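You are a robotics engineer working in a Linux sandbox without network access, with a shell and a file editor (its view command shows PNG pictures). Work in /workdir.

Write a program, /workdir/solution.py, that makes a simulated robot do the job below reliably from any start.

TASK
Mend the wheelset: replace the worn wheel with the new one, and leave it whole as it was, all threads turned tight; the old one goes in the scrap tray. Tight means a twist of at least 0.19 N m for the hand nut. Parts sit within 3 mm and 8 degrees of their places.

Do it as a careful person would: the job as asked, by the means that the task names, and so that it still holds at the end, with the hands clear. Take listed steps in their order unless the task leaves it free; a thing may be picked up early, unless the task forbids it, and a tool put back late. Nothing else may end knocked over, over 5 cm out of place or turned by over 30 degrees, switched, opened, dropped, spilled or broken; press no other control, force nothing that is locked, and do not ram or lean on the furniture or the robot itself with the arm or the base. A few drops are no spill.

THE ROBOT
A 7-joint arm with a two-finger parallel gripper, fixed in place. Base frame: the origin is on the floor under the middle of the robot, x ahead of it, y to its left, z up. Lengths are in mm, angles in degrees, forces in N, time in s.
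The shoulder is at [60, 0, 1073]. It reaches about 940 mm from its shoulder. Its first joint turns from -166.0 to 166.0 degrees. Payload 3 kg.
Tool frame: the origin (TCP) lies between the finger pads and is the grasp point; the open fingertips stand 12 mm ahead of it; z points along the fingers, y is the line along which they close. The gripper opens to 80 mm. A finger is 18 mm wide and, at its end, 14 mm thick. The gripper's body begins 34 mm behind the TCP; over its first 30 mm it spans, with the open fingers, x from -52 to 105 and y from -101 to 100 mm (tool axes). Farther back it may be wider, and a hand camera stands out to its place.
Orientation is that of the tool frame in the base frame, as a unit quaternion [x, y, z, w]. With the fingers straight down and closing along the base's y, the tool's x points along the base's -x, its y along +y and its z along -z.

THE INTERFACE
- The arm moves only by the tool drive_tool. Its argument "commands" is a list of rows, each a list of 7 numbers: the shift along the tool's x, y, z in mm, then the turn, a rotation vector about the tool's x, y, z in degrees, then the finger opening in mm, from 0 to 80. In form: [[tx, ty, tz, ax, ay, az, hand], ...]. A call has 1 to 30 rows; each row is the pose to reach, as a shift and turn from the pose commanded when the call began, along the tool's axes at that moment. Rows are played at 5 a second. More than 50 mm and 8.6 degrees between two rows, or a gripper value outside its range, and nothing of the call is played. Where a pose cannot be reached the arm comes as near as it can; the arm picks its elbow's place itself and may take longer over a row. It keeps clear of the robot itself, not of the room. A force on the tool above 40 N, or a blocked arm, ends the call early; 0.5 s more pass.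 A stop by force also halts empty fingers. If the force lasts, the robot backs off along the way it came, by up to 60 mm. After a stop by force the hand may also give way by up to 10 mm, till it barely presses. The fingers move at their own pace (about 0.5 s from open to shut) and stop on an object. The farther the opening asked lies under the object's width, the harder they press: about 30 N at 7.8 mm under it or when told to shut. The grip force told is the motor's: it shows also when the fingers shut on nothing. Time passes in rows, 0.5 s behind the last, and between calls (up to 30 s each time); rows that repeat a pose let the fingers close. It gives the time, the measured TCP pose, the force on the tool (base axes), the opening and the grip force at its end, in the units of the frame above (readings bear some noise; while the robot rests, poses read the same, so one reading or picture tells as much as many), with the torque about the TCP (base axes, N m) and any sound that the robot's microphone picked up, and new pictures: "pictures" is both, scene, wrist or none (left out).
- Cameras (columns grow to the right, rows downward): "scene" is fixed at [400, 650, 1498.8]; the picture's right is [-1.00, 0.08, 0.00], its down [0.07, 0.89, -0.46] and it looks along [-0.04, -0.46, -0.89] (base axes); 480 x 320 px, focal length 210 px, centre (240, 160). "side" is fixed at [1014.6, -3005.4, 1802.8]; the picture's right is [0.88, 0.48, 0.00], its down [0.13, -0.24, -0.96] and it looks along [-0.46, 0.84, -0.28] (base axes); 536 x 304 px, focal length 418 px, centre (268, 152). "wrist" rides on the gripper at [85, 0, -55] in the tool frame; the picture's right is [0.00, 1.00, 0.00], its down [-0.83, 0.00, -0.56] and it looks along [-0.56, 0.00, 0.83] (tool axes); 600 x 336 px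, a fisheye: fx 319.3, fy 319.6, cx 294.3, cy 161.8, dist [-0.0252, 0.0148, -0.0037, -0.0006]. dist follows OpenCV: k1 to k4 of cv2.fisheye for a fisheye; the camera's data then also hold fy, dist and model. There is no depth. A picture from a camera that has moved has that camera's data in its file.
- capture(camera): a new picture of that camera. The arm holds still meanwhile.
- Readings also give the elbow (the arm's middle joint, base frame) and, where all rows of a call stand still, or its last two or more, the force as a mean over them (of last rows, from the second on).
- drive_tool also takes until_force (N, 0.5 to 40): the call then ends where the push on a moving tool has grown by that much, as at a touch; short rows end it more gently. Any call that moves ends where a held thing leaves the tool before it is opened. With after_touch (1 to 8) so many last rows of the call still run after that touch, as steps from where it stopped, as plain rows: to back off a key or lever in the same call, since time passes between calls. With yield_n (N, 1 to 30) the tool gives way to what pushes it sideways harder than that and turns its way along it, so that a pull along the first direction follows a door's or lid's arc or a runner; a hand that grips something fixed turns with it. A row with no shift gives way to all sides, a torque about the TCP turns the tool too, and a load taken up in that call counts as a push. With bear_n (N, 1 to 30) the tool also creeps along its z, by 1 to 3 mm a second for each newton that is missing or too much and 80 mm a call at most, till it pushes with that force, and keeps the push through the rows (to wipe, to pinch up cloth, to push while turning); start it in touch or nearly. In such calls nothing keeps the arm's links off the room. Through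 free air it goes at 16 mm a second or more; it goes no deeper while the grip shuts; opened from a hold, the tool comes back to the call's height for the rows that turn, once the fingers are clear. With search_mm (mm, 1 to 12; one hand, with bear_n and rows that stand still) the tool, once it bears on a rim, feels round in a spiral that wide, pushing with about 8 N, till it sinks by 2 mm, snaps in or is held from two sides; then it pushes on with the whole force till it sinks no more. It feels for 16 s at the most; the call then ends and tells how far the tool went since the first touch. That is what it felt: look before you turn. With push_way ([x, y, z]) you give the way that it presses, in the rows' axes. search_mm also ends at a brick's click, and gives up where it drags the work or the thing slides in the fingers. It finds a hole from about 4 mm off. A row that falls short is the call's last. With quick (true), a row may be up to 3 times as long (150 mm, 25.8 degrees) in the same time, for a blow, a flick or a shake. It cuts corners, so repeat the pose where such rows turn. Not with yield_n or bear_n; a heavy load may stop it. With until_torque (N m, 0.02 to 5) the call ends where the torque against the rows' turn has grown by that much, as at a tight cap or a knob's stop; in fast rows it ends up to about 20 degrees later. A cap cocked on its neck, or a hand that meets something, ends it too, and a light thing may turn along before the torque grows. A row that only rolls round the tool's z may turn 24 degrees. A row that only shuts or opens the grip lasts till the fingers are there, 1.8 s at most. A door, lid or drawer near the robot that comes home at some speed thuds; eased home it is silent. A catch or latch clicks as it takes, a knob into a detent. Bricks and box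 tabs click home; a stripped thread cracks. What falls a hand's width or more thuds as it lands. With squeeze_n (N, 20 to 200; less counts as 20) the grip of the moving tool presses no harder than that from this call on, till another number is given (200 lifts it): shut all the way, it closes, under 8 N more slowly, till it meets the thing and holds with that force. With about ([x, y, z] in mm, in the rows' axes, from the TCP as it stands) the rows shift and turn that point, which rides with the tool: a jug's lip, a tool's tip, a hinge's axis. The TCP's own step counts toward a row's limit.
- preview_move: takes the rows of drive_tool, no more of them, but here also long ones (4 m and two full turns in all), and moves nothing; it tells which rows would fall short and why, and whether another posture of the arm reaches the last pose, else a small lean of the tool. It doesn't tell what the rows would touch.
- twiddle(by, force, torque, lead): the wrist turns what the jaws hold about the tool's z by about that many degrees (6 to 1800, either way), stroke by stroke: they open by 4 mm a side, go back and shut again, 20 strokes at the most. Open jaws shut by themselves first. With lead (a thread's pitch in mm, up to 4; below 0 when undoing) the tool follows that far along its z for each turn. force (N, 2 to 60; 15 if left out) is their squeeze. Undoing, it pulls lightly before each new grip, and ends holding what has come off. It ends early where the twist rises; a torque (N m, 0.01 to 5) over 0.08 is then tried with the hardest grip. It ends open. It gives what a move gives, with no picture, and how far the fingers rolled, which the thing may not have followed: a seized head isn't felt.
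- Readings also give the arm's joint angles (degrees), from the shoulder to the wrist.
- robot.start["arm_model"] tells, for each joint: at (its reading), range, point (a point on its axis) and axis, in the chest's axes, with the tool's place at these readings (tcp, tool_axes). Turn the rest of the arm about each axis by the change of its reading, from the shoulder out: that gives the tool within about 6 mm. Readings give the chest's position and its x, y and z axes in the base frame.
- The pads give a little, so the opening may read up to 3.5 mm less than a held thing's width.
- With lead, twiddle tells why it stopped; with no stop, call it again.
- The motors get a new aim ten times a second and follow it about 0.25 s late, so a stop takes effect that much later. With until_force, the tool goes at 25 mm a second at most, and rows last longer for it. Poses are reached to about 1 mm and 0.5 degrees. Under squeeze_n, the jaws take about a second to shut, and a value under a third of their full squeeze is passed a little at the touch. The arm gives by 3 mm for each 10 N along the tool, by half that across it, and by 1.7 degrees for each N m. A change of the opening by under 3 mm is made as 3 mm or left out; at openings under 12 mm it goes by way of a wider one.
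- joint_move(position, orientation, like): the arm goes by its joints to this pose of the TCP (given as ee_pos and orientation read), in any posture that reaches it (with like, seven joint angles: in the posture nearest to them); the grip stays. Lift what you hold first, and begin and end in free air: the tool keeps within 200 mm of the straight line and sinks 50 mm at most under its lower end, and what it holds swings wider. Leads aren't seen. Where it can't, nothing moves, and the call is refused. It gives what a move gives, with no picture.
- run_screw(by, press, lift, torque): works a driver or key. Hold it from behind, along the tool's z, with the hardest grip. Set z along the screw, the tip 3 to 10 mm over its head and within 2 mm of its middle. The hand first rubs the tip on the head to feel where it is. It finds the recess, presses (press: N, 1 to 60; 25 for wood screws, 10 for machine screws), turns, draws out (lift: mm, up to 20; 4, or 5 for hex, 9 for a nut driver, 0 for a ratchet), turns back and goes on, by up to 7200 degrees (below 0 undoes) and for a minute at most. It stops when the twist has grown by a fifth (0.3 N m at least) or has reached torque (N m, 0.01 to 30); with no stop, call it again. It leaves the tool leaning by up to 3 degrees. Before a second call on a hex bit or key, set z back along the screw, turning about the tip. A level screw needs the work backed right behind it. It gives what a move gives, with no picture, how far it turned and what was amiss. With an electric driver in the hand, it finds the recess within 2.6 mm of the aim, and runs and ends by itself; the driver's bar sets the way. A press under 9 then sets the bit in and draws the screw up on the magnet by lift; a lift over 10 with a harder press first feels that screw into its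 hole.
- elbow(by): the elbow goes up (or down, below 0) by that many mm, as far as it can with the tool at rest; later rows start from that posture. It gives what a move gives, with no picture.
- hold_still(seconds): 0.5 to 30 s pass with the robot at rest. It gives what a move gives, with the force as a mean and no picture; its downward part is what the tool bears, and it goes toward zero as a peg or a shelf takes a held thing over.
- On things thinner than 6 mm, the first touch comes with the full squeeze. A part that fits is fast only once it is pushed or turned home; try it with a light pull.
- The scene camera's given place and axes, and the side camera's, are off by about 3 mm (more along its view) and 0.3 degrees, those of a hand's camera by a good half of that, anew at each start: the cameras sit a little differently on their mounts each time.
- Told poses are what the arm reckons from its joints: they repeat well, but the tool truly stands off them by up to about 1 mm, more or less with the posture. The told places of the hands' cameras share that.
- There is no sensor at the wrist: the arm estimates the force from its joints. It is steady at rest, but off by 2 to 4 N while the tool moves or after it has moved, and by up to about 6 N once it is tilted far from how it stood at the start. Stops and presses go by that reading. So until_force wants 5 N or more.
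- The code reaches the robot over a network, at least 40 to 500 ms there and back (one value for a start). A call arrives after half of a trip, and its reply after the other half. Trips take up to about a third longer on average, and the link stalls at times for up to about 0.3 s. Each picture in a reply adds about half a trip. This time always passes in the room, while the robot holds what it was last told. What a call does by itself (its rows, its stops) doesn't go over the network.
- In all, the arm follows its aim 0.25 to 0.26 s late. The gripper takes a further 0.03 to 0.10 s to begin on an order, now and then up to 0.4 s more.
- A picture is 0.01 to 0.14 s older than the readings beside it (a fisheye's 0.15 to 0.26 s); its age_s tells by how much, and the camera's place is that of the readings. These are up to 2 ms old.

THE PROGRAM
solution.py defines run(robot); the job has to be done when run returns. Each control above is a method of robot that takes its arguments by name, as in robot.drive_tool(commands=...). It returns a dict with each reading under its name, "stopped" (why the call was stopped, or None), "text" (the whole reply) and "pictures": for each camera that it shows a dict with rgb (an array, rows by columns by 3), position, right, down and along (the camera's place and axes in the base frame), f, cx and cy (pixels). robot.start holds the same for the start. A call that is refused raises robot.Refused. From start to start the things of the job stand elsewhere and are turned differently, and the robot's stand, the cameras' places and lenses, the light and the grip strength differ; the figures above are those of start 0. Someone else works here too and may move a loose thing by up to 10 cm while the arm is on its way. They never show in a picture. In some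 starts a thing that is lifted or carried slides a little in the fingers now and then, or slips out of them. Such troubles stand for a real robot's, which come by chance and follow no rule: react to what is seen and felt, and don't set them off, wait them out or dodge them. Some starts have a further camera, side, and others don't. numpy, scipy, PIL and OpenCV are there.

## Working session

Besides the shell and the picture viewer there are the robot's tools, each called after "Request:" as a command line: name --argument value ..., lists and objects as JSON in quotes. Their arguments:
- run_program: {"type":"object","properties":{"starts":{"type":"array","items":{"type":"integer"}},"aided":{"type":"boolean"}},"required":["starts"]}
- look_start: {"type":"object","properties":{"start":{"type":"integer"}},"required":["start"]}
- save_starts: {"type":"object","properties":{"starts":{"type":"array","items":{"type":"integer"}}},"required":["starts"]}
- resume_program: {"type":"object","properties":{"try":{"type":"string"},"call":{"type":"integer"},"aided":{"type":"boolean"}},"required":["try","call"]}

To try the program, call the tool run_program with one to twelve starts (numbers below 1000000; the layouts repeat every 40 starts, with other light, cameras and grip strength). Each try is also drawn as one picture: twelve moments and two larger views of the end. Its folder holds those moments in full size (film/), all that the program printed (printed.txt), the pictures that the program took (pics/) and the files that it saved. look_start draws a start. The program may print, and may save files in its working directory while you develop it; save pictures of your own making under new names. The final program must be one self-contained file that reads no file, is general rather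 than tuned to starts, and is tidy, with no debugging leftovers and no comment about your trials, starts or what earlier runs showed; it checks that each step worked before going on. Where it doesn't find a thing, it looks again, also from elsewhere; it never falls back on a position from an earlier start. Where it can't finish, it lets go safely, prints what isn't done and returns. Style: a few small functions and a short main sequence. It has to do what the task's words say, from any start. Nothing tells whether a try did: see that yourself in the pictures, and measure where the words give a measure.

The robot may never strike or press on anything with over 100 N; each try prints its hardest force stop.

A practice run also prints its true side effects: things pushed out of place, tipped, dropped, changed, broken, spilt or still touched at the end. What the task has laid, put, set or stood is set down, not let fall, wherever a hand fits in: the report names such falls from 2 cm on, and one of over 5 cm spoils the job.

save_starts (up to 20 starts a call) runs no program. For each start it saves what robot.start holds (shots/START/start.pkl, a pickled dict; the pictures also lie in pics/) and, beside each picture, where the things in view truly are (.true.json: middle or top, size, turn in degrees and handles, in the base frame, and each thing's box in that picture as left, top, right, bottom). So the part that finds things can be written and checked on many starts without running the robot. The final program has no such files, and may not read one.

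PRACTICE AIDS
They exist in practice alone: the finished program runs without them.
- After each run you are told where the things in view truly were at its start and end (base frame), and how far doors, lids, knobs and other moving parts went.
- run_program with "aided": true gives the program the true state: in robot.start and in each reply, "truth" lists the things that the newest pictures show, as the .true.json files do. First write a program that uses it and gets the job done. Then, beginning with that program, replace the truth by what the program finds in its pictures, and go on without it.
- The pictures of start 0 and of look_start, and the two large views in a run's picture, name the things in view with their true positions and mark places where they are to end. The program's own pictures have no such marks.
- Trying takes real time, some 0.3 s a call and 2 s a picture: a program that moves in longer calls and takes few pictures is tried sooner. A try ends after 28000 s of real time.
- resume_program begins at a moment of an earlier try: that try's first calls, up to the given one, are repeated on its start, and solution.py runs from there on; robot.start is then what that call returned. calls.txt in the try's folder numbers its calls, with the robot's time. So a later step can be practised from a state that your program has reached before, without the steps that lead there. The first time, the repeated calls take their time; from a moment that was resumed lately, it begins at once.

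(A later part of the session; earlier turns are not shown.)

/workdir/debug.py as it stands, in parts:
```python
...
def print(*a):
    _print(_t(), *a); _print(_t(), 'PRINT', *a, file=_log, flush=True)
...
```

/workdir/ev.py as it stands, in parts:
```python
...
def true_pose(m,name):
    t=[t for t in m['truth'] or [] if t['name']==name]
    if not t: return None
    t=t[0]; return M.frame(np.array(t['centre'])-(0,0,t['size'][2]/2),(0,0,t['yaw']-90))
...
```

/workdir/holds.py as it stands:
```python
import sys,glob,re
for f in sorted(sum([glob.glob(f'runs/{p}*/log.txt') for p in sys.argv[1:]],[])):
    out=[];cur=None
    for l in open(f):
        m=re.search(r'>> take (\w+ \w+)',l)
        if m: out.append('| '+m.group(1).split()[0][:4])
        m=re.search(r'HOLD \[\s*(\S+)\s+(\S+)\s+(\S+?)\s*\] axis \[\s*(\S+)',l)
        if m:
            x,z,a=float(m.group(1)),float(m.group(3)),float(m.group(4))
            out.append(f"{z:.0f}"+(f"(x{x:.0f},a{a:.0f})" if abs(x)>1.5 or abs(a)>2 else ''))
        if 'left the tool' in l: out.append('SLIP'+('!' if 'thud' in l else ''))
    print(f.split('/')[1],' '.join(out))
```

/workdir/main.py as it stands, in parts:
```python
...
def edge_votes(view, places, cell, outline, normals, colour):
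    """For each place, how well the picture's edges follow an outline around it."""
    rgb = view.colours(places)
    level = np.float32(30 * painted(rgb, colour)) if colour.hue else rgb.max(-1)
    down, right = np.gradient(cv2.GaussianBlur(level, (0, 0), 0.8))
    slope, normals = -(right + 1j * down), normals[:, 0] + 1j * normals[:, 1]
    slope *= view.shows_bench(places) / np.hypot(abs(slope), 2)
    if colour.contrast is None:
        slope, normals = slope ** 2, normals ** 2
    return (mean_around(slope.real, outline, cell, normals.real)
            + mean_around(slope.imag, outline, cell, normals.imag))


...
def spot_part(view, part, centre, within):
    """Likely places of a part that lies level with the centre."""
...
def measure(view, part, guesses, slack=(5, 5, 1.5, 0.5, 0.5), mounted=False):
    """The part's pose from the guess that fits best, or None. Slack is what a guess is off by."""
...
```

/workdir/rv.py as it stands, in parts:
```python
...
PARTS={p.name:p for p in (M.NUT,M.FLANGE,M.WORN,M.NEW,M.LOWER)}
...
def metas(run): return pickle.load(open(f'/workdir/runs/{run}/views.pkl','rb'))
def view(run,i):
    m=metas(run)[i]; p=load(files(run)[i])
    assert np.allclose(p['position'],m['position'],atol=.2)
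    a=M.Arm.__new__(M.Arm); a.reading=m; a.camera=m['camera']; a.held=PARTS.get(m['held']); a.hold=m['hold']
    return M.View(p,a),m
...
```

Request:
run_program --starts '[33,37,35,20,38,15,36,6,0,22,16,30]' --aided true

```text
start 33: the program ran to its end; ended at 554 s after 319 calls; force stops 0; side effects: none; picture: runs/016_start33/film.png
truly, at the start (base frame, mm): roughing wheel middle [723.0, 260.0, 784.0], turned -90.0 degrees; polishing wheel middle [723.0, 260.0, 812.0], turned -90.0 degrees; new wheel middle [822.0, 399.0, 754.0], turned -166.0 degrees; clamp flange middle [723.0, 260.0, 859.0], turned -90.0 degrees; hand nut middle [723.0, 260.0, 878.0], turned -90.0 degrees; worn wheel middle [723.0, 260.0, 840.0], turned -90.0 degrees; scrap tray top [768.0, 103.0, 744.0], turned 90.0 degrees; battery middle [717.0, -75.0, 768.0], turned -90.0 degrees; battery middle [717.0, -110.0, 768.0], turned -90.0 degrees; target lamp middle [717.0, -145.0, 756.0], turned -90.0 degrees; scrap tray middle [768.0, 103.0, 750.0], turned -90.0 degrees; lens stop middle [792.0, -70.0, 762.0], turned -90.0 degrees; parts stand middle [717.0, -153.0, 748.0], turned -90.0 degrees; marker pin middle [717.0, -177.0, 757.0], turned -90.0 degrees; marker pin middle [717.0, -207.0, 757.0], turned -90.0 degrees
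truly, at the end (base frame, mm): roughing wheel middle [723.0, 260.0, 784.0], turned -90.0 degrees; polishing wheel middle [723.0, 260.0, 812.0], turned -90.0 degrees; new wheel middle [822.0, 399.0, 754.0], turned -166.0 degrees; clamp flange middle [698.0, 430.0, 746.0], turned -53.0 degrees; hand nut middle [609.0, 373.0, 752.0], turned 57.0 degrees; worn wheel middle [766.0, 105.0, 758.0], turned -20.0 degrees; scrap tray top [768.0, 103.0, 744.0], turned 90.0 degrees; scrap tray middle [768.0, 103.0, 750.0], turned -90.0 degrees; battery middle [717.0, -75.0, 768.0], turned -90.0 degrees; lens stop middle [792.0, -70.0, 762.0], turned -90.0 degrees; battery middle [717.0, -110.0, 768.0], turned -90.0 degrees; target lamp middle [717.0, -145.0, 756.0], turned -90.0 degrees; lens table middle [907.0, -75.0, 749.0], turned 0.0 degrees; axis wheel middle [797.0, -145.0, 746.0], turned -90.0 degrees; parts stand middle [717.0, -153.0, 748.0], turned -90.0 degrees; marker pin middle [717.0, -177.0, 757.0], turned -90.0 degrees
truly, parts that move: teal mailer right inner wall turns from 90 (shut) to 0 (open) degrees: 0 at the start, 0 to 0 on the way, 0 at the end; teal mailer right wall top turns from 90 (shut) to 0 (open) degrees: 0 at the start, 0 to 0 on the way, 0 at the end; teal mailer right outer wall turns from 90 (shut) to 0 (open) degrees: -0 at the start, -0 to -0 on the way, -0 at the end; teal mailer right front ear turns from 90 (shut) to 0 (open) degrees: -0 at the start, -0 to -0 on the way, -0 at the end; teal mailer right back ear turns from 90 (shut) to 0 (open) degrees: 0 at the start, 0 to 0 on the way, 0 at the end; teal mailer right lid wing turns from 90 (shut) to 0 (open) degrees: 0 at the start, 0 to 0 on the way, 0 at the end; teal mailer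 front wall turns from 90 (shut) to 0 (open) degrees: 0 at the start, 0 to 0 on the way, 0 at the end
 253.9 trying again: the worn wheel is not seen in the tray
 304.0 trying again: the worn wheel was not found
 353.4 trying again: the worn wheel was not found
 402.1 trying again: the worn wheel was not found
 451.4 trying again: the worn wheel was not found
 500.6 trying again: the worn wheel was not found
 550.2 trying again: the worn wheel was not found
 552.8 stopped: gave up on the worn wheel; not done: scrap the worn wheel, put on the new wheel, put on the clamp flange, put on the hand nut

start 37: the program ran to its end; ended at 577 s after 319 calls; force stops 0; side effects: none; picture: runs/016_start37/film.png
truly, at the start (base frame, mm): roughing wheel middle [575.0, 518.0, 784.0], turned -45.0 degrees; polishing wheel middle [575.0, 518.0, 812.0], turned -45.0 degrees; new wheel middle [561.0, 683.0, 754.0], turned 6.0 degrees; clamp flange middle [575.0, 518.0, 859.0], turned -45.0 degrees; hand nut middle [575.0, 518.0, 878.0], turned -45.0 degrees; worn wheel middle [575.0, 518.0, 840.0], turned -45.0 degrees; scrap tray top [718.0, 439.0, 744.0], turned 135.0 degrees
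truly, at the end (base frame, mm): roughing wheel middle [575.0, 518.0, 784.0], turned -45.0 degrees; polishing wheel middle [575.0, 518.0, 812.0], turned -45.0 degrees; new wheel middle [561.0, 683.0, 754.0], turned 6.0 degrees; clamp flange middle [622.0, 353.0, 746.0], turned -20.0 degrees; hand nut middle [424.0, 576.0, 752.0], turned 101.0 degrees; worn wheel middle [716.0, 438.0, 758.0], turned 25.0 degrees; scrap tray top [718.0, 439.0, 744.0], turned 135.0 degrees; scrap tray middle [718.0, 439.0, 750.0], turned -45.0 degrees; battery middle [808.0, 277.0, 768.0], turned -45.0 degrees; battery middle [832.0, 252.0, 768.0], turned -45.0 degrees; lens stop middle [857.0, 334.0, 762.0], turned -45.0 degrees; target lamp middle [857.0, 228.0, 756.0], turned -45.0 degrees; parts stand middle [863.0, 222.0, 748.0], turned -45.0 degrees; marker pin middle [880.0, 205.0, 757.0], turned -45.0 degrees; axis wheel middle [914.0, 284.0, 746.0], turned -45.0 degrees; marker pin middle [901.0, 184.0, 757.0], turned -45.0 degrees
truly, parts that move: teal mailer right inner wall turns from 90 (shut) to 0 (open) degrees: 0 at the start, 0 to 0 on the way, 0 at the end; teal mailer right wall top turns from 90 (shut) to 0 (open) degrees: 0 at the start, 0 to 0 on the way, 0 at the end; teal mailer right outer wall turns from 90 (shut) to 0 (open) degrees: -0 at the start, -0 to -0 on the way, -0 at the end; teal mailer right back ear turns from 90 (shut) to 0 (open) degrees: 0 at the start, 0 to 0 on the way, 0 at the end; teal mailer right lid wing turns from 90 (shut) to 0 (open) degrees: 0 at the start, 0 to 0 on the way, 0 at the end; teal mailer back wall turns from 90 (shut) to 0 (open) degrees: -0 at the start, -0 to -0 on the way, -0 at the end; teal mailer front wall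 turns from 90 (shut) to 0 (open) degrees: 0 at the start, 0 to 0 on the way, 0 at the end; teal mailer lid turns from 90 (shut) to 0 (open) degrees: -0 at the start, -0 to -0 on the way, -0 at the end
 264.3 trying again: the worn wheel is not seen in the tray
 317.2 trying again: the worn wheel was not found
 368.5 trying again: the worn wheel was not found
 419.6 trying again: the worn wheel was not found
 471.0 trying again: the worn wheel was not found
 522.3 trying again: the worn wheel was not found
 572.8 trying again: the worn wheel was not found
 575.6 stopped: gave up on the worn wheel; not done: scrap the worn wheel, put on the new wheel, put on the clamp flange, put on the hand nut

start 35: the program ran to its end; ended at 564 s after 319 calls; force stops 0; side effects: none; picture: runs/016_start35/film.png
truly, at the start (base frame, mm): roughing wheel middle [695.0, -257.0, 784.0], turned -135.0 degrees; polishing wheel middle [695.0, -257.0, 812.0], turned -135.0 degrees; new wheel middle [879.0, -198.0, 754.0], turned -141.0 degrees; clamp flange middle [695.0, -257.0, 859.0], turned -135.0 degrees; hand nut middle [695.0, -257.0, 878.0], turned -135.0 degrees; worn wheel middle [695.0, -257.0, 840.0], turned -135.0 degrees; scrap tray top [616.0, -400.0, 744.0], turned 45.0 degrees
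truly, at the end (base frame, mm): roughing wheel middle [695.0, -257.0, 784.0], turned -135.0 degrees; polishing wheel middle [695.0, -257.0, 812.0], turned -135.0 degrees; new wheel middle [879.0, -198.0, 754.0], turned -141.0 degrees; clamp flange middle [792.0, -107.0, 746.0], turned -99.0 degrees; hand nut middle [691.0, -96.0, 752.0], turned 16.0 degrees; worn wheel middle [615.0, -397.0, 758.0], turned -70.0 degrees; scrap tray top [616.0, -400.0, 744.0], turned 45.0 degrees; scrap tray middle [616.0, -400.0, 750.0], turned -135.0 degrees; leaflet middle [937.0, -441.0, 873.0], turned -131.0 degrees; lens stop middle [511.0, -539.0, 762.0], turned -135.0 degrees; battery middle [454.0, -489.0, 768.0], turned -135.0 degrees; lens table middle [588.0, -624.0, 749.0], turned -45.0 degrees; battery middle [429.0, -514.0, 768.0], turned -135.0 degrees; axis wheel middle [461.0, -595.0, 746.0], turned -135.0 degrees; cloth carton middle [881.0, -64.0, 749.0], turned -45.0 degrees; target lamp middle [404.0, -539.0, 756.0], turned -135.0 degrees
truly, parts that move: teal mailer right inner wall turns from 90 (shut) to 0 (open) degrees: 0 at the start, 0 to 0 on the way, 0 at the end; teal mailer right wall top turns from 90 (shut) to 0 (open) degrees: 0 at the start, 0 to 0 on the way, 0 at the end; teal mailer right outer wall turns from 90 (shut) to 0 (open) degrees: -0 at the start, -0 to -0 on the way, -0 at the end; teal mailer right front ear turns from 90 (shut) to 0 (open) degrees: -0 at the start, -0 to -0 on the way, -0 at the end; teal mailer right back ear turns from 90 (shut) to 0 (open) degrees: 0 at the start, 0 to 0 on the way, 0 at the end; teal mailer right lid wing turns from 90 (shut) to 0 (open) degrees: 0 at the start, 0 to 0 on the way, 0 at the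 end
 255.9 trying again: the worn wheel is not seen in the tray
 307.2 trying again: the worn wheel was not found
 357.5 trying again: the worn wheel was not found
 407.6 trying again: the worn wheel was not found
 458.1 trying again: the worn wheel was not found
 508.9 trying again: the worn wheel was not found
 559.6 trying again: the worn wheel was not found
 562.2 stopped: gave up on the worn wheel; not done: scrap the worn wheel, put on the new wheel, put on the clamp flange, put on the hand nut

start 20: the program ran to its end; ended at 627 s after 319 calls; force stops 0; side effects: none; picture: runs/016_start20/film.png
truly, at the start (base frame, mm): roughing wheel middle [373.0, 660.0, 784.0], turned -90.0 degrees; polishing wheel middle [373.0, 660.0, 812.0], turned -90.0 degrees; new wheel middle [319.0, 799.0, 754.0], turned -62.0 degrees; clamp flange middle [373.0, 660.0, 859.0], turned -90.0 degrees; hand nut middle [373.0, 660.0, 878.0], turned -90.0 degrees; worn wheel middle [373.0, 660.0, 840.0], turned -90.0 degrees; scrap tray top [418.0, 503.0, 744.0], turned 90.0 degrees; marker pin middle [367.0, 163.0, 757.0], turned -90.0 degrees; marker pin middle [367.0, 193.0, 757.0], turned -90.0 degrees; battery cover middle [437.0, 180.0, 751.0], turned -90.0 degrees; marker pin middle [367.0, 223.0, 757.0], turned -90.0 degrees; meter base middle [514.0, 40.0, 823.0], turned -90.0 degrees; target lamp middle [367.0, 255.0, 756.0], turned -90.0 degrees; power drum middle [517.0, 175.0, 750.0], turned -90.0 degrees; parts stand middle [367.0, 247.0, 748.0], turned -90.0 degrees; battery middle [367.0, 290.0, 768.0], turned -90.0 degrees
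truly, at the end (base frame, mm): roughing wheel middle [373.0, 660.0, 784.0], turned -90.0 degrees; polishing wheel middle [373.0, 660.0, 812.0], turned -90.0 degrees; new wheel middle [319.0, 799.0, 754.0], turned -62.0 degrees; clamp flange middle [503.0, 628.0, 746.0], turned 6.0 degrees; hand nut middle [220.0, 664.0, 752.0], turned 55.0 degrees; worn wheel middle [417.0, 505.0, 758.0], turned -84.0 degrees; scrap tray top [418.0, 503.0, 744.0], turned 90.0 degrees; scrap tray middle [418.0, 503.0, 750.0], turned -90.0 degrees; lens stop middle [442.0, 330.0, 762.0], turned -90.0 degrees; battery middle [367.0, 325.0, 768.0], turned -90.0 degrees; battery middle [367.0, 290.0, 768.0], turned -90.0 degrees; lens table middle [557.0, 325.0, 749.0], turned 0.0 degrees; target lamp middle [367.0, 255.0, 756.0], turned -90.0 degrees; axis wheel middle [447.0, 255.0, 746.0], turned -90.0 degrees; parts stand middle [367.0, 247.0, 748.0], turned -90.0 degrees; marker pin middle [367.0, 223.0, 757.0], turned -90.0 degrees
truly, parts that move: teal mailer right inner wall turns from 90 (shut) to 0 (open) degrees: 0 at the start, 0 to 0 on the way, 0 at the end; teal mailer right wall top turns from 90 (shut) to 0 (open) degrees: 0 at the start, 0 to 0 on the way, 0 at the end; teal mailer right outer wall turns from 90 (shut) to 0 (open) degrees: -0 at the start, -0 to -0 on the way, -0 at the end; teal mailer right front ear turns from 90 (shut) to 0 (open) degrees: -0 at the start, -0 to -0 on the way, -0 at the end
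 288.4 trying again: the worn wheel is not seen in the tray
 344.5 trying again: the worn wheel was not found
 399.8 trying again: the worn wheel was not found
 456.4 trying again: the worn wheel was not found
 511.7 trying again: the worn wheel was not found
 566.8 trying again: the worn wheel was not found
 621.4 trying again: the worn wheel was not found
 624.5 stopped: gave up on the worn wheel; not done: scrap the worn wheel, put on the new wheel, put on the clamp flange, put on the hand nut

start 38: the program ran to its end; ended at 597 s after 329 calls; force stops 0; side effects: none; picture: runs/016_start38/film.png
truly, at the start (base frame, mm): roughing wheel middle [623.0, 310.0, 784.0], turned -90.0 degrees; polishing wheel middle [623.0, 310.0, 812.0], turned -90.0 degrees; new wheel middle [735.0, 456.0, 754.0], turned -110.0 degrees; clamp flange middle [623.0, 310.0, 859.0], turned -90.0 degrees; hand nut middle [623.0, 310.0, 878.0], turned -90.0 degrees; worn wheel middle [623.0, 310.0, 840.0], turned -90.0 degrees; scrap tray top [668.0, 153.0, 744.0], turned 90.0 degrees; battery middle [617.0, -60.0, 768.0], turned -90.0 degrees; battery middle [617.0, -25.0, 768.0], turned -90.0 degrees; target lamp middle [617.0, -95.0, 756.0], turned -90.0 degrees
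truly, at the end (base frame, mm): roughing wheel middle [623.0, 310.0, 784.0], turned -90.0 degrees; polishing wheel middle [623.0, 310.0, 812.0], turned -90.0 degrees; new wheel middle [735.0, 456.0, 754.0], turned -110.0 degrees; clamp flange middle [588.0, 466.0, 746.0], turned -160.0 degrees; hand nut middle [496.0, 407.0, 752.0], turned 170.0 degrees; worn wheel middle [669.0, 151.0, 758.0], turned -33.0 degrees; scrap tray top [668.0, 153.0, 744.0], turned 90.0 degrees; scrap tray middle [668.0, 153.0, 750.0], turned -90.0 degrees; battery middle [617.0, -25.0, 768.0], turned -90.0 degrees; lens stop middle [692.0, -20.0, 762.0], turned -90.0 degrees; battery middle [617.0, -60.0, 768.0], turned -90.0 degrees; target lamp middle [617.0, -95.0, 756.0], turned -90.0 degrees; lens table middle [807.0, -25.0, 749.0], turned 0.0 degrees; axis wheel middle [697.0, -95.0, 746.0], turned -90.0 degrees; parts stand middle [617.0, -103.0, 748.0], turned -90.0 degrees; marker pin middle [617.0, -127.0, 757.0], turned -90.0 degrees
truly, parts that move: teal mailer right inner wall turns from 90 (shut) to 0 (open) degrees: 0 at the start, 0 to 0 on the way, 0 at the end; teal mailer right wall top turns from 90 (shut) to 0 (open) degrees: 0 at the start, 0 to 0 on the way, 0 at the end; teal mailer right outer wall turns from 90 (shut) to 0 (open) degrees: -0 at the start, -0 to -0 on the way, -0 at the end; teal mailer right front ear turns from 90 (shut) to 0 (open) degrees: -0 at the start, -0 to -0 on the way, -0 at the end; teal mailer right back ear turns from 90 (shut) to 0 (open) degrees: 0 at the start, 0 to 0 on the way, 0 at the end; teal mailer right lid wing turns from 90 (shut) to 0 (open) degrees: 0 at the start, 0 to 0 on the way, 0 at the end
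 282.7 trying again: the worn wheel is not seen in the tray
 334.8 trying again: the worn wheel was not found
 387.5 trying again: the worn wheel was not found
 438.8 trying again: the worn wheel was not found
 490.5 trying again: the worn wheel was not found
 541.4 trying again: the worn wheel was not found
 592.8 trying again: the worn wheel was not found
 595.5 stopped: gave up on the worn wheel; not done: scrap the worn wheel, put on the new wheel, put on the clamp flange, put on the hand nut

start 15: the program ran to its end; ended at 592 s after 328 calls; force stops 0; side effects: none; picture: runs/016_start15/film.png
truly, at the start (base frame, mm): roughing wheel middle [221.0, 589.0, 784.0], turned -45.0 degrees; polishing wheel middle [221.0, 589.0, 812.0], turned -45.0 degrees; new wheel middle [258.0, 722.0, 754.0], turned 42.0 degrees; clamp flange middle [221.0, 589.0, 859.0], turned -45.0 degrees; hand nut middle [221.0, 589.0, 878.0], turned -45.0 degrees; worn wheel middle [221.0, 589.0, 840.0], turned -45.0 degrees; scrap tray top [364.0, 510.0, 744.0], turned 135.0 degrees
truly, at the end (base frame, mm): roughing wheel middle [221.0, 589.0, 784.0], turned -45.0 degrees; polishing wheel middle [221.0, 589.0, 812.0], turned -45.0 degrees; new wheel middle [258.0, 722.0, 754.0], turned 42.0 degrees; clamp flange middle [81.0, 667.0, 746.0], turned -125.0 degrees; hand nut middle [64.0, 562.0, 752.0], turned -165.0 degrees; worn wheel middle [363.0, 509.0, 758.0], turned -112.0 degrees; scrap tray top [364.0, 510.0, 744.0], turned 135.0 degrees; scrap tray middle [364.0, 510.0, 750.0], turned -45.0 degrees; battery middle [454.0, 348.0, 768.0], turned -45.0 degrees; battery middle [479.0, 323.0, 768.0], turned -45.0 degrees; lens stop middle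 [503.0, 404.0, 762.0], turned -45.0 degrees; target lamp middle [503.0, 298.0, 756.0], turned -45.0 degrees; parts stand middle [509.0, 293.0, 748.0], turned -45.0 degrees; marker pin middle [526.0, 276.0, 757.0], turned -45.0 degrees; axis wheel middle [560.0, 355.0, 746.0], turned -45.0 degrees; marker pin middle [547.0, 255.0, 757.0], turned -45.0 degrees
truly, parts that move: teal mailer right inner wall turns from 90 (shut) to 0 (open) degrees: 0 at the start, 0 to 0 on the way, 0 at the end; teal mailer right wall top turns from 90 (shut) to 0 (open) degrees: 0 at the start, 0 to 0 on the way, 0 at the end; teal mailer right outer wall turns from 90 (shut) to 0 (open) degrees: -0 at the start, -0 to -0 on the way, -0 at the end; teal mailer right front ear turns from 90 (shut) to 0 (open) degrees: -0 at the start, -0 to -0 on the way, -0 at the end; teal mailer right back ear turns from 90 (shut) to 0 (open) degrees: 0 at the start, 0 to 0 on the way, 0 at the end; teal mailer right lid wing turns from 90 (shut) to 0 (open) degrees: 0 at the start, 0 to 0 on the way, 0 at the end
 275.2 trying again: the worn wheel is not seen in the tray
 327.6 trying again: the worn wheel was not found
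 378.2 trying again: the worn wheel was not found
 432.1 trying again: the worn wheel was not found
 484.0 trying again: the worn wheel was not found
 536.0 trying again: the worn wheel was not found
 587.4 trying again: the worn wheel was not found
 590.1 stopped: gave up on the worn wheel; not done: scrap the worn wheel, put on the new wheel, put on the clamp flange, put on the hand nut

start 36: the program ran to its end; ended at 687 s after 359 calls; force stops 0; side effects: none; picture: runs/016_start36/film.png
truly, at the start (base frame, mm): roughing wheel middle [240.0, 573.0, 784.0], turned 0.0 degrees; polishing wheel middle [240.0, 573.0, 812.0], turned 0.0 degrees; new wheel middle [230.0, 684.0, 754.0], turned -30.0 degrees; clamp flange middle [240.0, 573.0, 859.0], turned 0.0 degrees; hand nut middle [240.0, 573.0, 878.0], turned 0.0 degrees; worn wheel middle [240.0, 573.0, 840.0], turned 0.0 degrees; scrap tray top [397.0, 618.0, 744.0], turned 180.0 degrees; spray carton middle [-30.0, 448.0, 751.0], turned 90.0 degrees; teal mailer right inner wall middle [-116.0, 505.0, 741.0], turned to 0.0 degrees (shut 90.0, open 0.0); teal mailer right wall top middle [-150.0, 505.0, 741.0], turned to 0.0 degrees (shut 90.0, open 0.0); teal mailer right outer wall middle [-185.0, 505.0, 741.0], turned to -0.0 degrees (shut 90.0, open 0.0); cloth carton middle [-28.0, 568.0, 749.0], turned 90.0 degrees; teal mailer right front ear middle [-195.0, 418.0, 741.0], turned to -0.0 degrees (shut 90.0, open 0.0); teal mailer right back ear middle [-195.0, 592.0, 741.0], turned to 0.0 degrees (shut 90.0, open 0.0); teal mailer front wall middle [-320.0, 417.0, 741.0], turned to 0.0 degrees (shut 90.0, open 0.0); teal mailer middle [-320.0, 505.0, 741.0], turned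 0.0 degrees
truly, at the end (base frame, mm): roughing wheel middle [240.0, 573.0, 784.0], turned 0.0 degrees; polishing wheel middle [240.0, 573.0, 812.0], turned 0.0 degrees; new wheel middle [240.0, 573.0, 840.0], turned -2.0 degrees; clamp flange middle [240.0, 573.0, 859.0], turned 50.0 degrees; hand nut middle [240.0, 573.0, 878.0], turned -170.0 degrees; worn wheel middle [396.0, 614.0, 758.0], turned -20.0 degrees; scrap tray top [397.0, 618.0, 744.0], turned 180.0 degrees; scrap tray middle [397.0, 618.0, 750.0], turned 0.0 degrees; cloth carton middle [-28.0, 568.0, 749.0], turned 90.0 degrees; leaflet middle [204.0, 902.0, 873.0], turned 0.0 degrees; spray carton middle [-30.0, 448.0, 751.0], turned 90.0 degrees; battery middle [575.0, 567.0, 768.0], turned 0.0 degrees; lens stop middle [570.0, 642.0, 762.0], turned 0.0 degrees; battery middle [610.0, 567.0, 768.0], turned 0.0 degrees; teal mailer right inner wall middle [-116.0, 505.0, 741.0], turned to 0.0 degrees (shut 90.0, open 0.0); lens table middle [575.0, 757.0, 749.0], turned 90.0 degrees
truly, parts that move: teal mailer right inner wall turns from 90 (shut) to 0 (open) degrees: 0 at the start, 0 to 0 on the way, 0 at the end; teal mailer right wall top turns from 90 (shut) to 0 (open) degrees: 0 at the start, 0 to 0 on the way, 0 at the end; teal mailer right outer wall turns from 90 (shut) to 0 (open) degrees: -0 at the start, -0 to -0 on the way, -0 at the end; teal mailer right front ear turns from 90 (shut) to 0 (open) degrees: -0 at the start, -0 to -0 on the way, -0 at the end; teal mailer right back ear turns from 90 (shut) to 0 (open) degrees: 0 at the start, 0 to 0 on the way, 0 at the end; teal mailer front wall turns from 90 (shut) to 0 (open) degrees: 0 at the start, 0 to 0 on the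 way, 0 at the end; teal mailer right lid wing turns from 90 (shut) to 0 (open) degrees: 0 at the start, 0 to 0 on the way, 0 at the end
 345.8 trying again: the new wheel needs another grip
 683.5 the wheel set is mended

start 6: the program ran to its end; ended at 640 s after 319 calls; force stops 0; side effects: none; picture: runs/016_start6/film.png
truly, at the start (base frame, mm): roughing wheel middle [623.0, 310.0, 784.0], turned -90.0 degrees; polishing wheel middle [623.0, 310.0, 812.0], turned -90.0 degrees; new wheel middle [741.0, 452.0, 754.0], turned -1.0 degrees; clamp flange middle [623.0, 310.0, 859.0], turned -90.0 degrees; hand nut middle [623.0, 310.0, 878.0], turned -90.0 degrees; worn wheel middle [623.0, 310.0, 840.0], turned -90.0 degrees; scrap tray top [668.0, 153.0, 744.0], turned 90.0 degrees; battery middle [617.0, -25.0, 768.0], turned -90.0 degrees; battery middle [617.0, -60.0, 768.0], turned -90.0 degrees; target lamp middle [617.0, -95.0, 756.0], turned -90.0 degrees; marker pin middle [617.0, -127.0, 757.0], turned -90.0 degrees; parts stand middle [617.0, -103.0, 748.0], turned -90.0 degrees
truly, at the end (base frame, mm): roughing wheel middle [623.0, 310.0, 784.0], turned -90.0 degrees; polishing wheel middle [623.0, 310.0, 812.0], turned -90.0 degrees; new wheel middle [741.0, 452.0, 754.0], turned -1.0 degrees; clamp flange middle [592.0, 468.0, 746.0], turned -175.0 degrees; hand nut middle [499.0, 410.0, 752.0], turned -120.0 degrees; worn wheel middle [666.0, 152.0, 758.0], turned -30.0 degrees; scrap tray top [668.0, 153.0, 744.0], turned 90.0 degrees; scrap tray middle [668.0, 153.0, 750.0], turned -90.0 degrees; battery middle [617.0, -25.0, 768.0], turned -90.0 degrees; lens stop middle [692.0, -20.0, 762.0], turned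 -90.0 degrees; battery middle [617.0, -60.0, 768.0], turned -90.0 degrees; target lamp middle [617.0, -95.0, 756.0], turned -90.0 degrees; lens table middle [807.0, -25.0, 749.0], turned 0.0 degrees; axis wheel middle [697.0, -95.0, 746.0], turned -90.0 degrees; parts stand middle [617.0, -103.0, 748.0], turned -90.0 degrees; marker pin middle [617.0, -127.0, 757.0], turned -90.0 degrees
truly, parts that move: teal mailer right inner wall turns from 90 (shut) to 0 (open) degrees: 0 at the start, 0 to 0 on the way, 0 at the end; teal mailer right wall top turns from 90 (shut) to 0 (open) degrees: 0 at the start, 0 to 0 on the way, 0 at the end; teal mailer right outer wall turns from 90 (shut) to 0 (open) degrees: -0 at the start, -0 to -0 on the way, -0 at the end; teal mailer right front ear turns from 90 (shut) to 0 (open) degrees: -0 at the start, -0 to -0 on the way, -0 at the end; teal mailer right back ear turns from 90 (shut) to 0 (open) degrees: 0 at the start, 0 to 0 on the way, 0 at the end; teal mailer right lid wing turns from 90 (shut) to 0 (open) degrees: 0 at the start, 0 to 0 on the way, 0 at the end; teal mailer front wall turns from 90 (shut) to 0 (open) degrees: 0 at the start, 0 to 0 on the way, 0 at the end
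 294.1 trying again: the worn wheel is not seen in the tray
 351.4 trying again: the worn wheel was not found
 407.9 trying again: the worn wheel was not found
 464.9 trying again: the worn wheel was not found
 522.1 trying again: the worn wheel was not found
 578.5 trying again: the worn wheel was not found
 634.5 trying again: the worn wheel was not found
 637.6 stopped: gave up on the worn wheel; not done: scrap the worn wheel, put on the new wheel, put on the clamp flange, put on the hand nut

start 0: the program ran to its end; ended at 615 s after 366 calls; force stops 0; side effects: none; picture: runs/016_start0/film.png
truly, at the start (base frame, mm): roughing wheel middle [575.0, 448.0, 784.0], turned -45.0 degrees; polishing wheel middle [575.0, 448.0, 812.0], turned -45.0 degrees; new wheel middle [544.0, 620.0, 754.0], turned 12.0 degrees; clamp flange middle [575.0, 448.0, 859.0], turned -45.0 degrees; hand nut middle [575.0, 448.0, 878.0], turned -45.0 degrees; worn wheel middle [575.0, 448.0, 840.0], turned -45.0 degrees; scrap tray top [718.0, 368.0, 744.0], turned 135.0 degrees; spray carton middle [296.0, 550.0, 751.0], turned 45.0 degrees
truly, at the end (base frame, mm): roughing wheel middle [575.0, 448.0, 784.0], turned -45.0 degrees; polishing wheel middle [575.0, 448.0, 812.0], turned -45.0 degrees; new wheel middle [544.0, 620.0, 754.0], turned 12.0 degrees; clamp flange middle [607.0, 229.0, 746.0], turned -65.0 degrees; hand nut middle [433.0, 520.0, 752.0], turned -169.0 degrees; worn wheel middle [720.0, 368.0, 758.0], turned -75.0 degrees; scrap tray top [722.0, 369.0, 744.0], turned 135.0 degrees; scrap tray middle [722.0, 369.0, 750.0], turned -45.0 degrees; battery middle [808.0, 206.0, 768.0], turned -45.0 degrees; battery middle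 [832.0, 182.0, 768.0], turned -45.0 degrees; lens stop middle [857.0, 263.0, 762.0], turned -45.0 degrees; target lamp middle [857.0, 157.0, 756.0], turned -45.0 degrees; parts stand middle [863.0, 151.0, 748.0], turned -45.0 degrees; marker pin middle [880.0, 134.0, 757.0], turned -45.0 degrees; axis wheel middle [914.0, 214.0, 746.0], turned -45.0 degrees; marker pin middle [901.0, 113.0, 757.0], turned -45.0 degrees
truly, parts that move: teal mailer right inner wall turns from 90 (shut) to 0 (open) degrees: 0 at the start, 0 to 0 on the way, 0 at the end; teal mailer right wall top turns from 90 (shut) to 0 (open) degrees: 0 at the start, 0 to 0 on the way, 0 at the end; teal mailer right outer wall turns from 90 (shut) to 0 (open) degrees: -0 at the start, -0 to -0 on the way, -0 at the end; teal mailer right back ear turns from 90 (shut) to 0 (open) degrees: 0 at the start, 0 to 0 on the way, 0 at the end; teal mailer right front ear turns from 90 (shut) to 0 (open) degrees: -0 at the start, -0 to -0 on the way, -0 at the end; teal mailer right lid wing turns from 90 (shut) to 0 (open) degrees: 0 at the start, 0 to 0 on the way, 0 at the end
 198.5 trying again: the clamp flange slipped out of the fingers
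 219.8 trying again: the fingers did not get around the clamp flange
 309.1 trying again: the worn wheel is not seen in the tray
 359.2 trying again: the worn wheel was not found
 410.6 trying again: the worn wheel was not found
 464.6 trying again: the worn wheel was not found
 513.2 trying again: the worn wheel was not found
 561.9 trying again: the worn wheel was not found
 610.9 trying again: the worn wheel was not found
 613.6 stopped: gave up on the worn wheel; not done: scrap the worn wheel, put on the new wheel, put on the clamp flange, put on the hand nut

start 22: the program ran to its end; ended at 521 s after 309 calls; force stops 0; side effects: none; picture: runs/016_start22/film.png
truly, at the start (base frame, mm): roughing wheel middle [433.0, 518.0, 784.0], turned -45.0 degrees; polishing wheel middle [433.0, 518.0, 812.0], turned -45.0 degrees; new wheel middle [506.0, 601.0, 754.0], turned 85.0 degrees; clamp flange middle [433.0, 518.0, 859.0], turned -45.0 degrees; hand nut middle [433.0, 518.0, 878.0], turned -45.0 degrees; worn wheel middle [433.0, 518.0, 840.0], turned -45.0 degrees; scrap tray top [576.0, 439.0, 744.0], turned 135.0 degrees
truly, at the end (base frame, mm): roughing wheel middle [433.0, 518.0, 784.0], turned -45.0 degrees; polishing wheel middle [433.0, 518.0, 812.0], turned -45.0 degrees; new wheel middle [434.0, 518.0, 840.0], turned -43.0 degrees; clamp flange middle [434.0, 519.0, 859.0], turned -129.0 degrees; hand nut middle [433.0, 518.0, 878.0], turned 141.0 degrees; worn wheel middle [572.0, 436.0, 758.0], turned -90.0 degrees; scrap tray top [576.0, 439.0, 744.0], turned 135.0 degrees; scrap tray middle [576.0, 439.0, 750.0], turned -45.0 degrees; leaflet middle [669.0, 718.0, 873.0], turned -42.0 degrees; spray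 carton middle [154.0, 621.0, 751.0], turned 45.0 degrees; battery middle [666.0, 277.0, 768.0], turned -45.0 degrees; lens stop middle [716.0, 334.0, 762.0], turned -45.0 degrees; battery middle [691.0, 252.0, 768.0], turned -45.0 degrees; teal mailer right inner wall middle [134.0, 722.0, 741.0], turned to 0.0 degrees (shut 90.0, open 0.0); lens table middle [800.0, 412.0, 749.0], turned 45.0 degrees
truly, parts that move: teal mailer right inner wall turns from 90 (shut) to 0 (open) degrees: 0 at the start, 0 to 0 on the way, 0 at the end; teal mailer right wall top turns from 90 (shut) to 0 (open) degrees: 0 at the start, 0 to 0 on the way, 0 at the end; teal mailer right outer wall turns from 90 (shut) to 0 (open) degrees: -0 at the start, -0 to -0 on the way, -0 at the end; teal mailer right back ear turns from 90 (shut) to 0 (open) degrees: 0 at the start, 0 to 0 on the way, 0 at the end; teal mailer right lid wing turns from 90 (shut) to 0 (open) degrees: 0 at the start, 0 to 0 on the way, 0 at the end; teal mailer right front ear turns from 90 (shut) to 0 (open) degrees: -0 at the start, -0 to -0 on the way, -0 at the end; teal mailer back wall turns from 90 (shut) to 0 (open) degrees: -0 at the start, -0 to -0 on the way, -0 at the end; teal mailer lid turns from 90 (shut) to 0 (open) degrees: -0 at the start, -0 to -0 on the way, -0 at the end
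 518.5 the wheel set is mended

start 16: the program ran to its end; ended at 660 s after 323 calls; force stops 0; side effects: none; picture: runs/016_start16/film.png
truly, at the start (base frame, mm): roughing wheel middle [723.0, 310.0, 784.0], turned -90.0 degrees; polishing wheel middle [723.0, 310.0, 812.0], turned -90.0 degrees; new wheel middle [787.0, 476.0, 754.0], turned 168.0 degrees; clamp flange middle [723.0, 310.0, 859.0], turned -90.0 degrees; hand nut middle [723.0, 310.0, 878.0], turned -90.0 degrees; worn wheel middle [723.0, 310.0, 840.0], turned -90.0 degrees; scrap tray top [768.0, 153.0, 744.0], turned 90.0 degrees; battery middle [717.0, -25.0, 768.0], turned -90.0 degrees; battery middle [717.0, -60.0, 768.0], turned -90.0 degrees; target lamp middle [717.0, -95.0, 756.0], turned -90.0 degrees
truly, at the end (base frame, mm): roughing wheel middle [723.0, 310.0, 784.0], turned -90.0 degrees; polishing wheel middle [723.0, 310.0, 812.0], turned -90.0 degrees; new wheel middle [787.0, 476.0, 754.0], turned 168.0 degrees; clamp flange middle [645.0, 499.0, 746.0], turned -89.0 degrees; hand nut middle [604.0, 415.0, 752.0], turned -114.0 degrees; worn wheel middle [766.0, 154.0, 758.0], turned -45.0 degrees; scrap tray top [768.0, 153.0, 744.0], turned 90.0 degrees; scrap tray middle [768.0, 153.0, 750.0], turned -90.0 degrees; battery middle [717.0, -25.0, 768.0], turned -90.0 degrees; lens stop middle [792.0, -20.0, 762.0], turned -90.0 degrees; battery middle [717.0, -60.0, 768.0], turned -90.0 degrees; target lamp middle [717.0, -95.0, 756.0], turned -90.0 degrees; lens table middle [907.0, -25.0, 749.0], turned 0.0 degrees; axis wheel middle [797.0, -95.0, 746.0], turned -90.0 degrees; parts stand middle [717.0, -103.0, 748.0], turned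 -90.0 degrees; marker pin middle [717.0, -127.0, 757.0], turned -90.0 degrees
truly, parts that move: teal mailer right inner wall turns from 90 (shut) to 0 (open) degrees: 0 at the start, 0 to 0 on the way, 0 at the end; teal mailer right wall top turns from 90 (shut) to 0 (open) degrees: 0 at the start, 0 to 0 on the way, 0 at the end; teal mailer right outer wall turns from 90 (shut) to 0 (open) degrees: -0 at the start, -0 to -0 on the way, -0 at the end; teal mailer right front ear turns from 90 (shut) to 0 (open) degrees: -0 at the start, -0 to -0 on the way, -0 at the end; teal mailer right back ear turns from 90 (shut) to 0 (open) degrees: 0 at the start, 0 to 0 on the way, 0 at the end; teal mailer right lid wing turns from 90 (shut) to 0 (open) degrees: 0 at the start, 0 to 0 on the way, 0 at the end
 299.4 trying again: the worn wheel is not seen in the tray
 357.5 trying again: the worn wheel was not found
 415.0 trying again: the worn wheel was not found
 472.1 trying again: the worn wheel was not found
 530.0 trying again: the worn wheel was not found
 592.4 trying again: the worn wheel was not found
 654.2 trying again: the worn wheel was not found
 657.5 stopped: gave up on the worn wheel; not done: scrap the worn wheel, put on the new wheel, put on the clamp flange, put on the hand nut

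start 30: the program ran to its end; ended at 624 s after 325 calls; force stops 0; side effects: none; picture: runs/016_start30/film.png
truly, at the start (base frame, mm): roughing wheel middle [221.0, 660.0, 784.0], turned -45.0 degrees; polishing wheel middle [221.0, 660.0, 812.0], turned -45.0 degrees; new wheel middle [173.0, 802.0, 754.0], turned 113.0 degrees; clamp flange middle [221.0, 660.0, 859.0], turned -45.0 degrees; hand nut middle [221.0, 660.0, 878.0], turned -45.0 degrees; worn wheel middle [221.0, 660.0, 840.0], turned -45.0 degrees; scrap tray top [364.0, 581.0, 744.0], turned 135.0 degrees; battery middle [479.0, 394.0, 768.0], turned -45.0 degrees; battery middle [454.0, 419.0, 768.0], turned -45.0 degrees; marker pin middle [526.0, 346.0, 757.0], turned -45.0 degrees; target lamp middle [503.0, 369.0, 756.0], turned -45.0 degrees; marker pin middle [547.0, 325.0, 757.0], turned -45.0 degrees; parts stand middle [509.0, 363.0, 748.0], turned -45.0 degrees; marker pin middle [569.0, 304.0, 757.0], turned -45.0 degrees; lens stop middle [503.0, 475.0, 762.0], turned -45.0 degrees; battery cover middle [606.0, 366.0, 751.0], turned -45.0 degrees
truly, at the end (base frame, mm): roughing wheel middle [221.0, 660.0, 784.0], turned -45.0 degrees; polishing wheel middle [221.0, 660.0, 812.0], turned -45.0 degrees; new wheel middle [173.0, 802.0, 754.0], turned 113.0 degrees; clamp flange middle [56.0, 738.0, 746.0], turned -65.0 degrees; hand nut middle [64.0, 630.0, 752.0], turned 116.0 degrees; worn wheel middle [361.0, 580.0, 758.0], turned 15.0 degrees; scrap tray top [364.0, 581.0, 744.0], turned 135.0 degrees; battery middle [454.0, 419.0, 768.0], turned -45.0 degrees; scrap tray middle [364.0, 581.0, 750.0], turned -45.0 degrees; battery middle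 [479.0, 394.0, 768.0], turned -45.0 degrees; lens stop middle [503.0, 475.0, 762.0], turned -45.0 degrees; target lamp middle [503.0, 369.0, 756.0], turned -45.0 degrees; parts stand middle [509.0, 363.0, 748.0], turned -45.0 degrees; marker pin middle [526.0, 346.0, 757.0], turned -45.0 degrees; axis wheel middle [560.0, 426.0, 746.0], turned -45.0 degrees; marker pin middle [547.0, 325.0, 757.0], turned -45.0 degrees
truly, parts that move: teal mailer right inner wall turns from 90 (shut) to 0 (open) degrees: 0 at the start, 0 to 0 on the way, 0 at the end; teal mailer right wall top turns from 90 (shut) to 0 (open) degrees: 0 at the start, 0 to 0 on the way, 0 at the end; teal mailer right outer wall turns from 90 (shut) to 0 (open) degrees: -0 at the start, -0 to -0 on the way, -0 at the end; teal mailer right front ear turns from 90 (shut) to 0 (open) degrees: -0 at the start, -0 to -0 on the way, -0 at the end; teal mailer right back ear turns from 90 (shut) to 0 (open) degrees: 0 at the start, 0 to 0 on the way, 0 at the end; teal mailer right lid wing turns from 90 (shut) to 0 (open) degrees: 0 at the start, 0 to 0 on the way, 0 at the end
 291.5 trying again: the worn wheel is not seen in the tray
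 347.7 trying again: the worn wheel was not found
 401.8 trying again: the worn wheel was not found
 455.8 trying again: the worn wheel was not found
 510.1 trying again: the worn wheel was not found
 564.1 trying again: the worn wheel was not found
 618.5 trying again: the worn wheel was not found
 621.5 stopped: gave up on the worn wheel; not done: scrap the worn wheel, put on the new wheel, put on the clamp flange, put on the hand nut
```

```bash
cd /workdir && sed -i 's/    if colour.contrast is None:/    if not colour.hue:/' main.py && cat > t2.py <<'EOF'
"""spot_part regression: every aided view in which a part lies within 200 mm of the camera's ground point"""
from ev import *
runs=[r.split('/')[-1] for a in sys.argv[2:] for r in sorted(glob.glob(f'/workdir/runs/{a}*'))]
name=[n for n in PARTS if sys.argv[1] in n][0]; part=PARTS[name]; ok=0; bad=[]
for run in runs:
    for i,m in enumerate(metas(run)[:45]):
        T=true_pose(m,name)
        if T is None or m['held'] or T[2,3]>750 or np.linalg.norm(T[:2,3]-m['ee_pos'][:2])>100: continue
        v,m=view(run,i); s=M.spot_part(v,part,T[:3,3],18)
        p=M.measure(v,part,map(M.frame,s))
        if p is not None and np.linalg.norm((p-T)[:3,3])<5: ok+=1
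        else: bad.append((run,i,len(s)))
print(name,ok,bad)
EOF
python3 t2.py worn 016; n=$(grep -n "slipped" runs/016_start0/log.txt | head -1 | cut -d: -f1); sed -n "$((n-8)),$((n+32))p" runs/016_start0/log.txt | cut -c1-230 | grep -v VIEW; python3 holds.py 016
```

```text
worn wheel 118 []
 195.5 #124 rows 8 {'until_force': 15} p [574.5, 447.8, 903.5] sw 0.1 tilt 0.3 F [-0.7, 0.9, -0.7] Tz 0.04 w 53.1 g 30.3 j [45 34 -5 95  3 50 -2] 
 195.5 >> park
 195.5 >> find_room clamp flange
 195.5   -> find_room [634.78 260.11 740.5 ]
 195.5 >> plan_put
 195.5   PLAN [634.47 260.33 753.42] swing 2 tilt 0.8
 196.5 #125 rows 2 {} p [574.2, 447.4, 935.4] sw 0.1 tilt 0.3 F [0.1, 0.0, -0.9] Tz -0.11 w 53.1 g 29.9 j [45 31 -5 94  3 54 -1] 
 198.5 #126 rows 7 {} p [624.2, 291.3, 935.7] sw 1.3 tilt 0.6 F [0.3, -0.4, 1.6] Tz 0.08 w 0.0 g 23.7 j [ 38  24 -12 106   6  50  -5] ['stopped in row 6: the held thing left the tool; the commanded pose is now the measured one']
 198.5 PRINT trying again: the clamp flange slipped out of the fingers
 198.5 >> let_go
 199.5 #127 rows 1 {'squeeze_n': 200} p [624.2, 291.3, 935.7] sw 1.3 tilt 0.6 F [0.4, -0.6, 1.7] Tz 0.07 w 14.9 g 0.1 j [ 38  24 -12 106   6  50  -5] 
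 200.3 #128 rows 1 {} p [624.2, 291.3, 935.7] sw 1.3 tilt 0.6 F [0.4, -0.6, 1.5] Tz 0.07 w 14.9 g 0.1 j [ 38  24 -12 106   6  50  -5] 
 200.3 >> take clamp flange
 201.4 #129 rows 1 {'squeeze_n': 200} p [624.2, 291.3, 935.7] sw 1.3 tilt 0.6 F [0.4, -0.6, 1.6] Tz 0.08 w 79.9 g 0.0 j [ 38  24 -12 106   6  50  -5] 
 201.4 >> locate clamp flange
 203.2 #130 rows 6 {} p [522.7, 401.2, 1005.0] sw 0.0 tilt 0.1 F [-0.3, 0.1, -1.3] Tz 0.08 w 79.9 g 0.0 j [ 47  14  -6 109   1  56  -1] 
 204.2 #131 rows 2 {'pictures': 'wrist'} p [522.5, 401.8, 1005.1] sw -0.0 tilt 0.1 F [-0.9, 0.6, -1.0] Tz 0.03 w 79.9 g 0.1 j [ 46  14  -6 109   2  56  -1] 
 204.2   MEASURE clamp flange  [0.2, 0.17, 0.15, 0.13, 0.18, 0.18, 0.2] None TRUE [606.0, 332.0, 746.0] tilt 0 key -142.0
 204.2   MEASURE clamp flange  [1.0] [606.82 332.51 739.62] tilt 0.0 x 0.0 TRUE [606.0, 332.0, 746.0] tilt 0 key -142.0 ERR [ 0.83  0.51 -0.38] 0.0
 206.7 #132 rows 5 {} p [607.1, 332.7, 935.7] sw 0.1 tilt 0.2 F [0.8, 0.7, 0.6] Tz -0.03 w 79.9 g 0.1 j [ 39  24  -9 105   5  50  -3] 
 207.7 #133 rows 2 {'pictures': 'wrist'} p [606.9, 332.0, 935.7] sw 0.2 tilt 0.1 F [0.8, 0.7, 0.7] Tz -0.03 w 79.9 g 0.0 j [ 39  24  -9 105   4  50  -3] 
 207.7   MEASURE clamp flange  [0.99] [606.9  332.63 739.44] tilt 0.0 x 0.0 TRUE [606.0, 332.0, 746.0] tilt 0 key -142.0 ERR [ 0.9   0.63 -0.56] 0.0
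 207.7 >> plan_grip clamp flange
 207.7   PLAN [606.9  332.63 752.24] swing 60 tilt 0.0
 210.2 #134 rows 8 {} p [607.0, 333.1, 935.7] sw 60.1 tilt 0.2 F [-0.5, 1.1, 1.0] Tz 0.09 w 79.9 g 0.0 j [ 32  24  -1 105   0  49 -60] 
 212.1 #135 rows 7 {} p [607.0, 333.0, 812.8] sw 60.0 tilt 0.2 F [-0.6, 1.1, 1.1] Tz 0.09 w 79.9 g 0.0 j [ 31  36   0 106   0  36 -60] 
 213.9 #136 rows 6 {'until_force': 10} p [606.6, 332.3, 786.2] sw 60.0 tilt 0.4 F [0.0, 0.4, 0.1] Tz 0.0 w 79.9 g 0.1 j [ 31  40   0 105   0  35 -60] 
 214.9 #137 rows 2 {'pictures': 'wrist'} p [606.6, 332.3, 786.3] sw 60.0 tilt 0.4 F [-0.1, 0.3, 0.1] Tz -0.01 w 79.9 g 0.1 j [ 31  39   0 105   0  35 -60] 
 214.9   MEASURE clamp flange  [0.77] [606.27 332.74 740.15] tilt 0.3 x 0.0 TRUE [606.0, 332.0, 746.0] tilt 0 key -142.0 ERR [0.28 0.72 0.15] 0.3
 215.9 #138 rows 2 {'pictures': 'wrist'} p [606.6, 332.3, 786.2] sw 60.0 tilt 0.4 F [0.0, 0.4, 0.0] Tz -0.01 w 79.9 g 0.1 j [ 31  39   0 105   0  35 -60] 
 215.9   MEASURE clamp flange  [0.79] [606.26 332.68 740.12] tilt 0.3 x 0.0 TRUE [606.0, 332.0, 746.0] tilt 0 key -142.0 ERR [0.27 0.66 0.12] 0.3
 217.4 #139 rows 1 {} p [606.5, 332.5, 781.2] sw 60.0 tilt 0.2 F [-0.1, -0.2, 1.5] Tz 0.09 w 71.9 g 0.1 j [ 31  40   0 105   0  34 -60] 
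 218.9 #140 rows 5 {'until_force': 7} p [606.7, 333.6, 771.6] sw 59.7 tilt 0.8 F [-0.5, 0.0, 1.5] Tz 0.01 w 71.9 g 0.1 j [ 31  41   0 105   0  32 -59] ['stopped in row 5: the force on the tool changed by as much as was asked; the 
 219.8 #141 rows 2 {'pictures': 'wrist'} p [606.4, 333.1, 771.9] sw 59.8 tilt 0.3 F [0.7, -0.4, 2.9] Tz 0.0 w 71.9 g 0.1 j [ 31  41   0 105   0  33 -59] 
 219.8   MEASURE clamp flange  [0.82] [606.35 332.67 740.48] tilt 0.4 x 0.0 TRUE [606.0, 332.0, 746.0] tilt 0 key -142.0 ERR [0.36 0.63 0.48] 0.4
 219.8 PRINT trying again: the fingers did not get around the clamp flange
016_start0 | hand 19 | clam SLIP | clam | clam 13 | worn 29(x-2,a1) | worn | worn | worn | worn | worn | worn
016_start15 | hand 18 | clam 12 | worn 31(x-1,a3) | worn | worn | worn | worn | worn | worn
016_start16 | hand 15 | clam 13 | worn 28 | worn | worn | worn | worn | worn | worn
016_start20 | hand 18 | clam 13 | worn 28 | worn | worn | worn | worn | worn | worn
016_start22 | hand 17 | clam 13 | worn 29 | new 28 | clam 13 | hand 16
016_start30 | hand 19 | clam 13 | worn 29 | worn | worn | worn | worn | worn | worn
016_start33 | hand 16 | clam 14 | worn 30 | worn | worn | worn | worn | worn | worn
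016_start35 | hand 15 | clam 13 | worn 29 | worn | worn | worn | worn | worn | worn
016_start36 | hand 18 | clam 13 | worn 28 | new 28 | new 28 | clam 13 | hand 18
016_start37 | hand 19 | clam 13 | worn 28 | worn | worn | worn | worn | worn | worn
016_start38 | hand 19 | clam 13 | worn 35(x-2,a2) | worn | worn | worn | worn | worn | worn
016_start6 | hand 16 | clam 13 | worn 28(x-1,a2) | worn | worn | worn | worn | worn | worn
```

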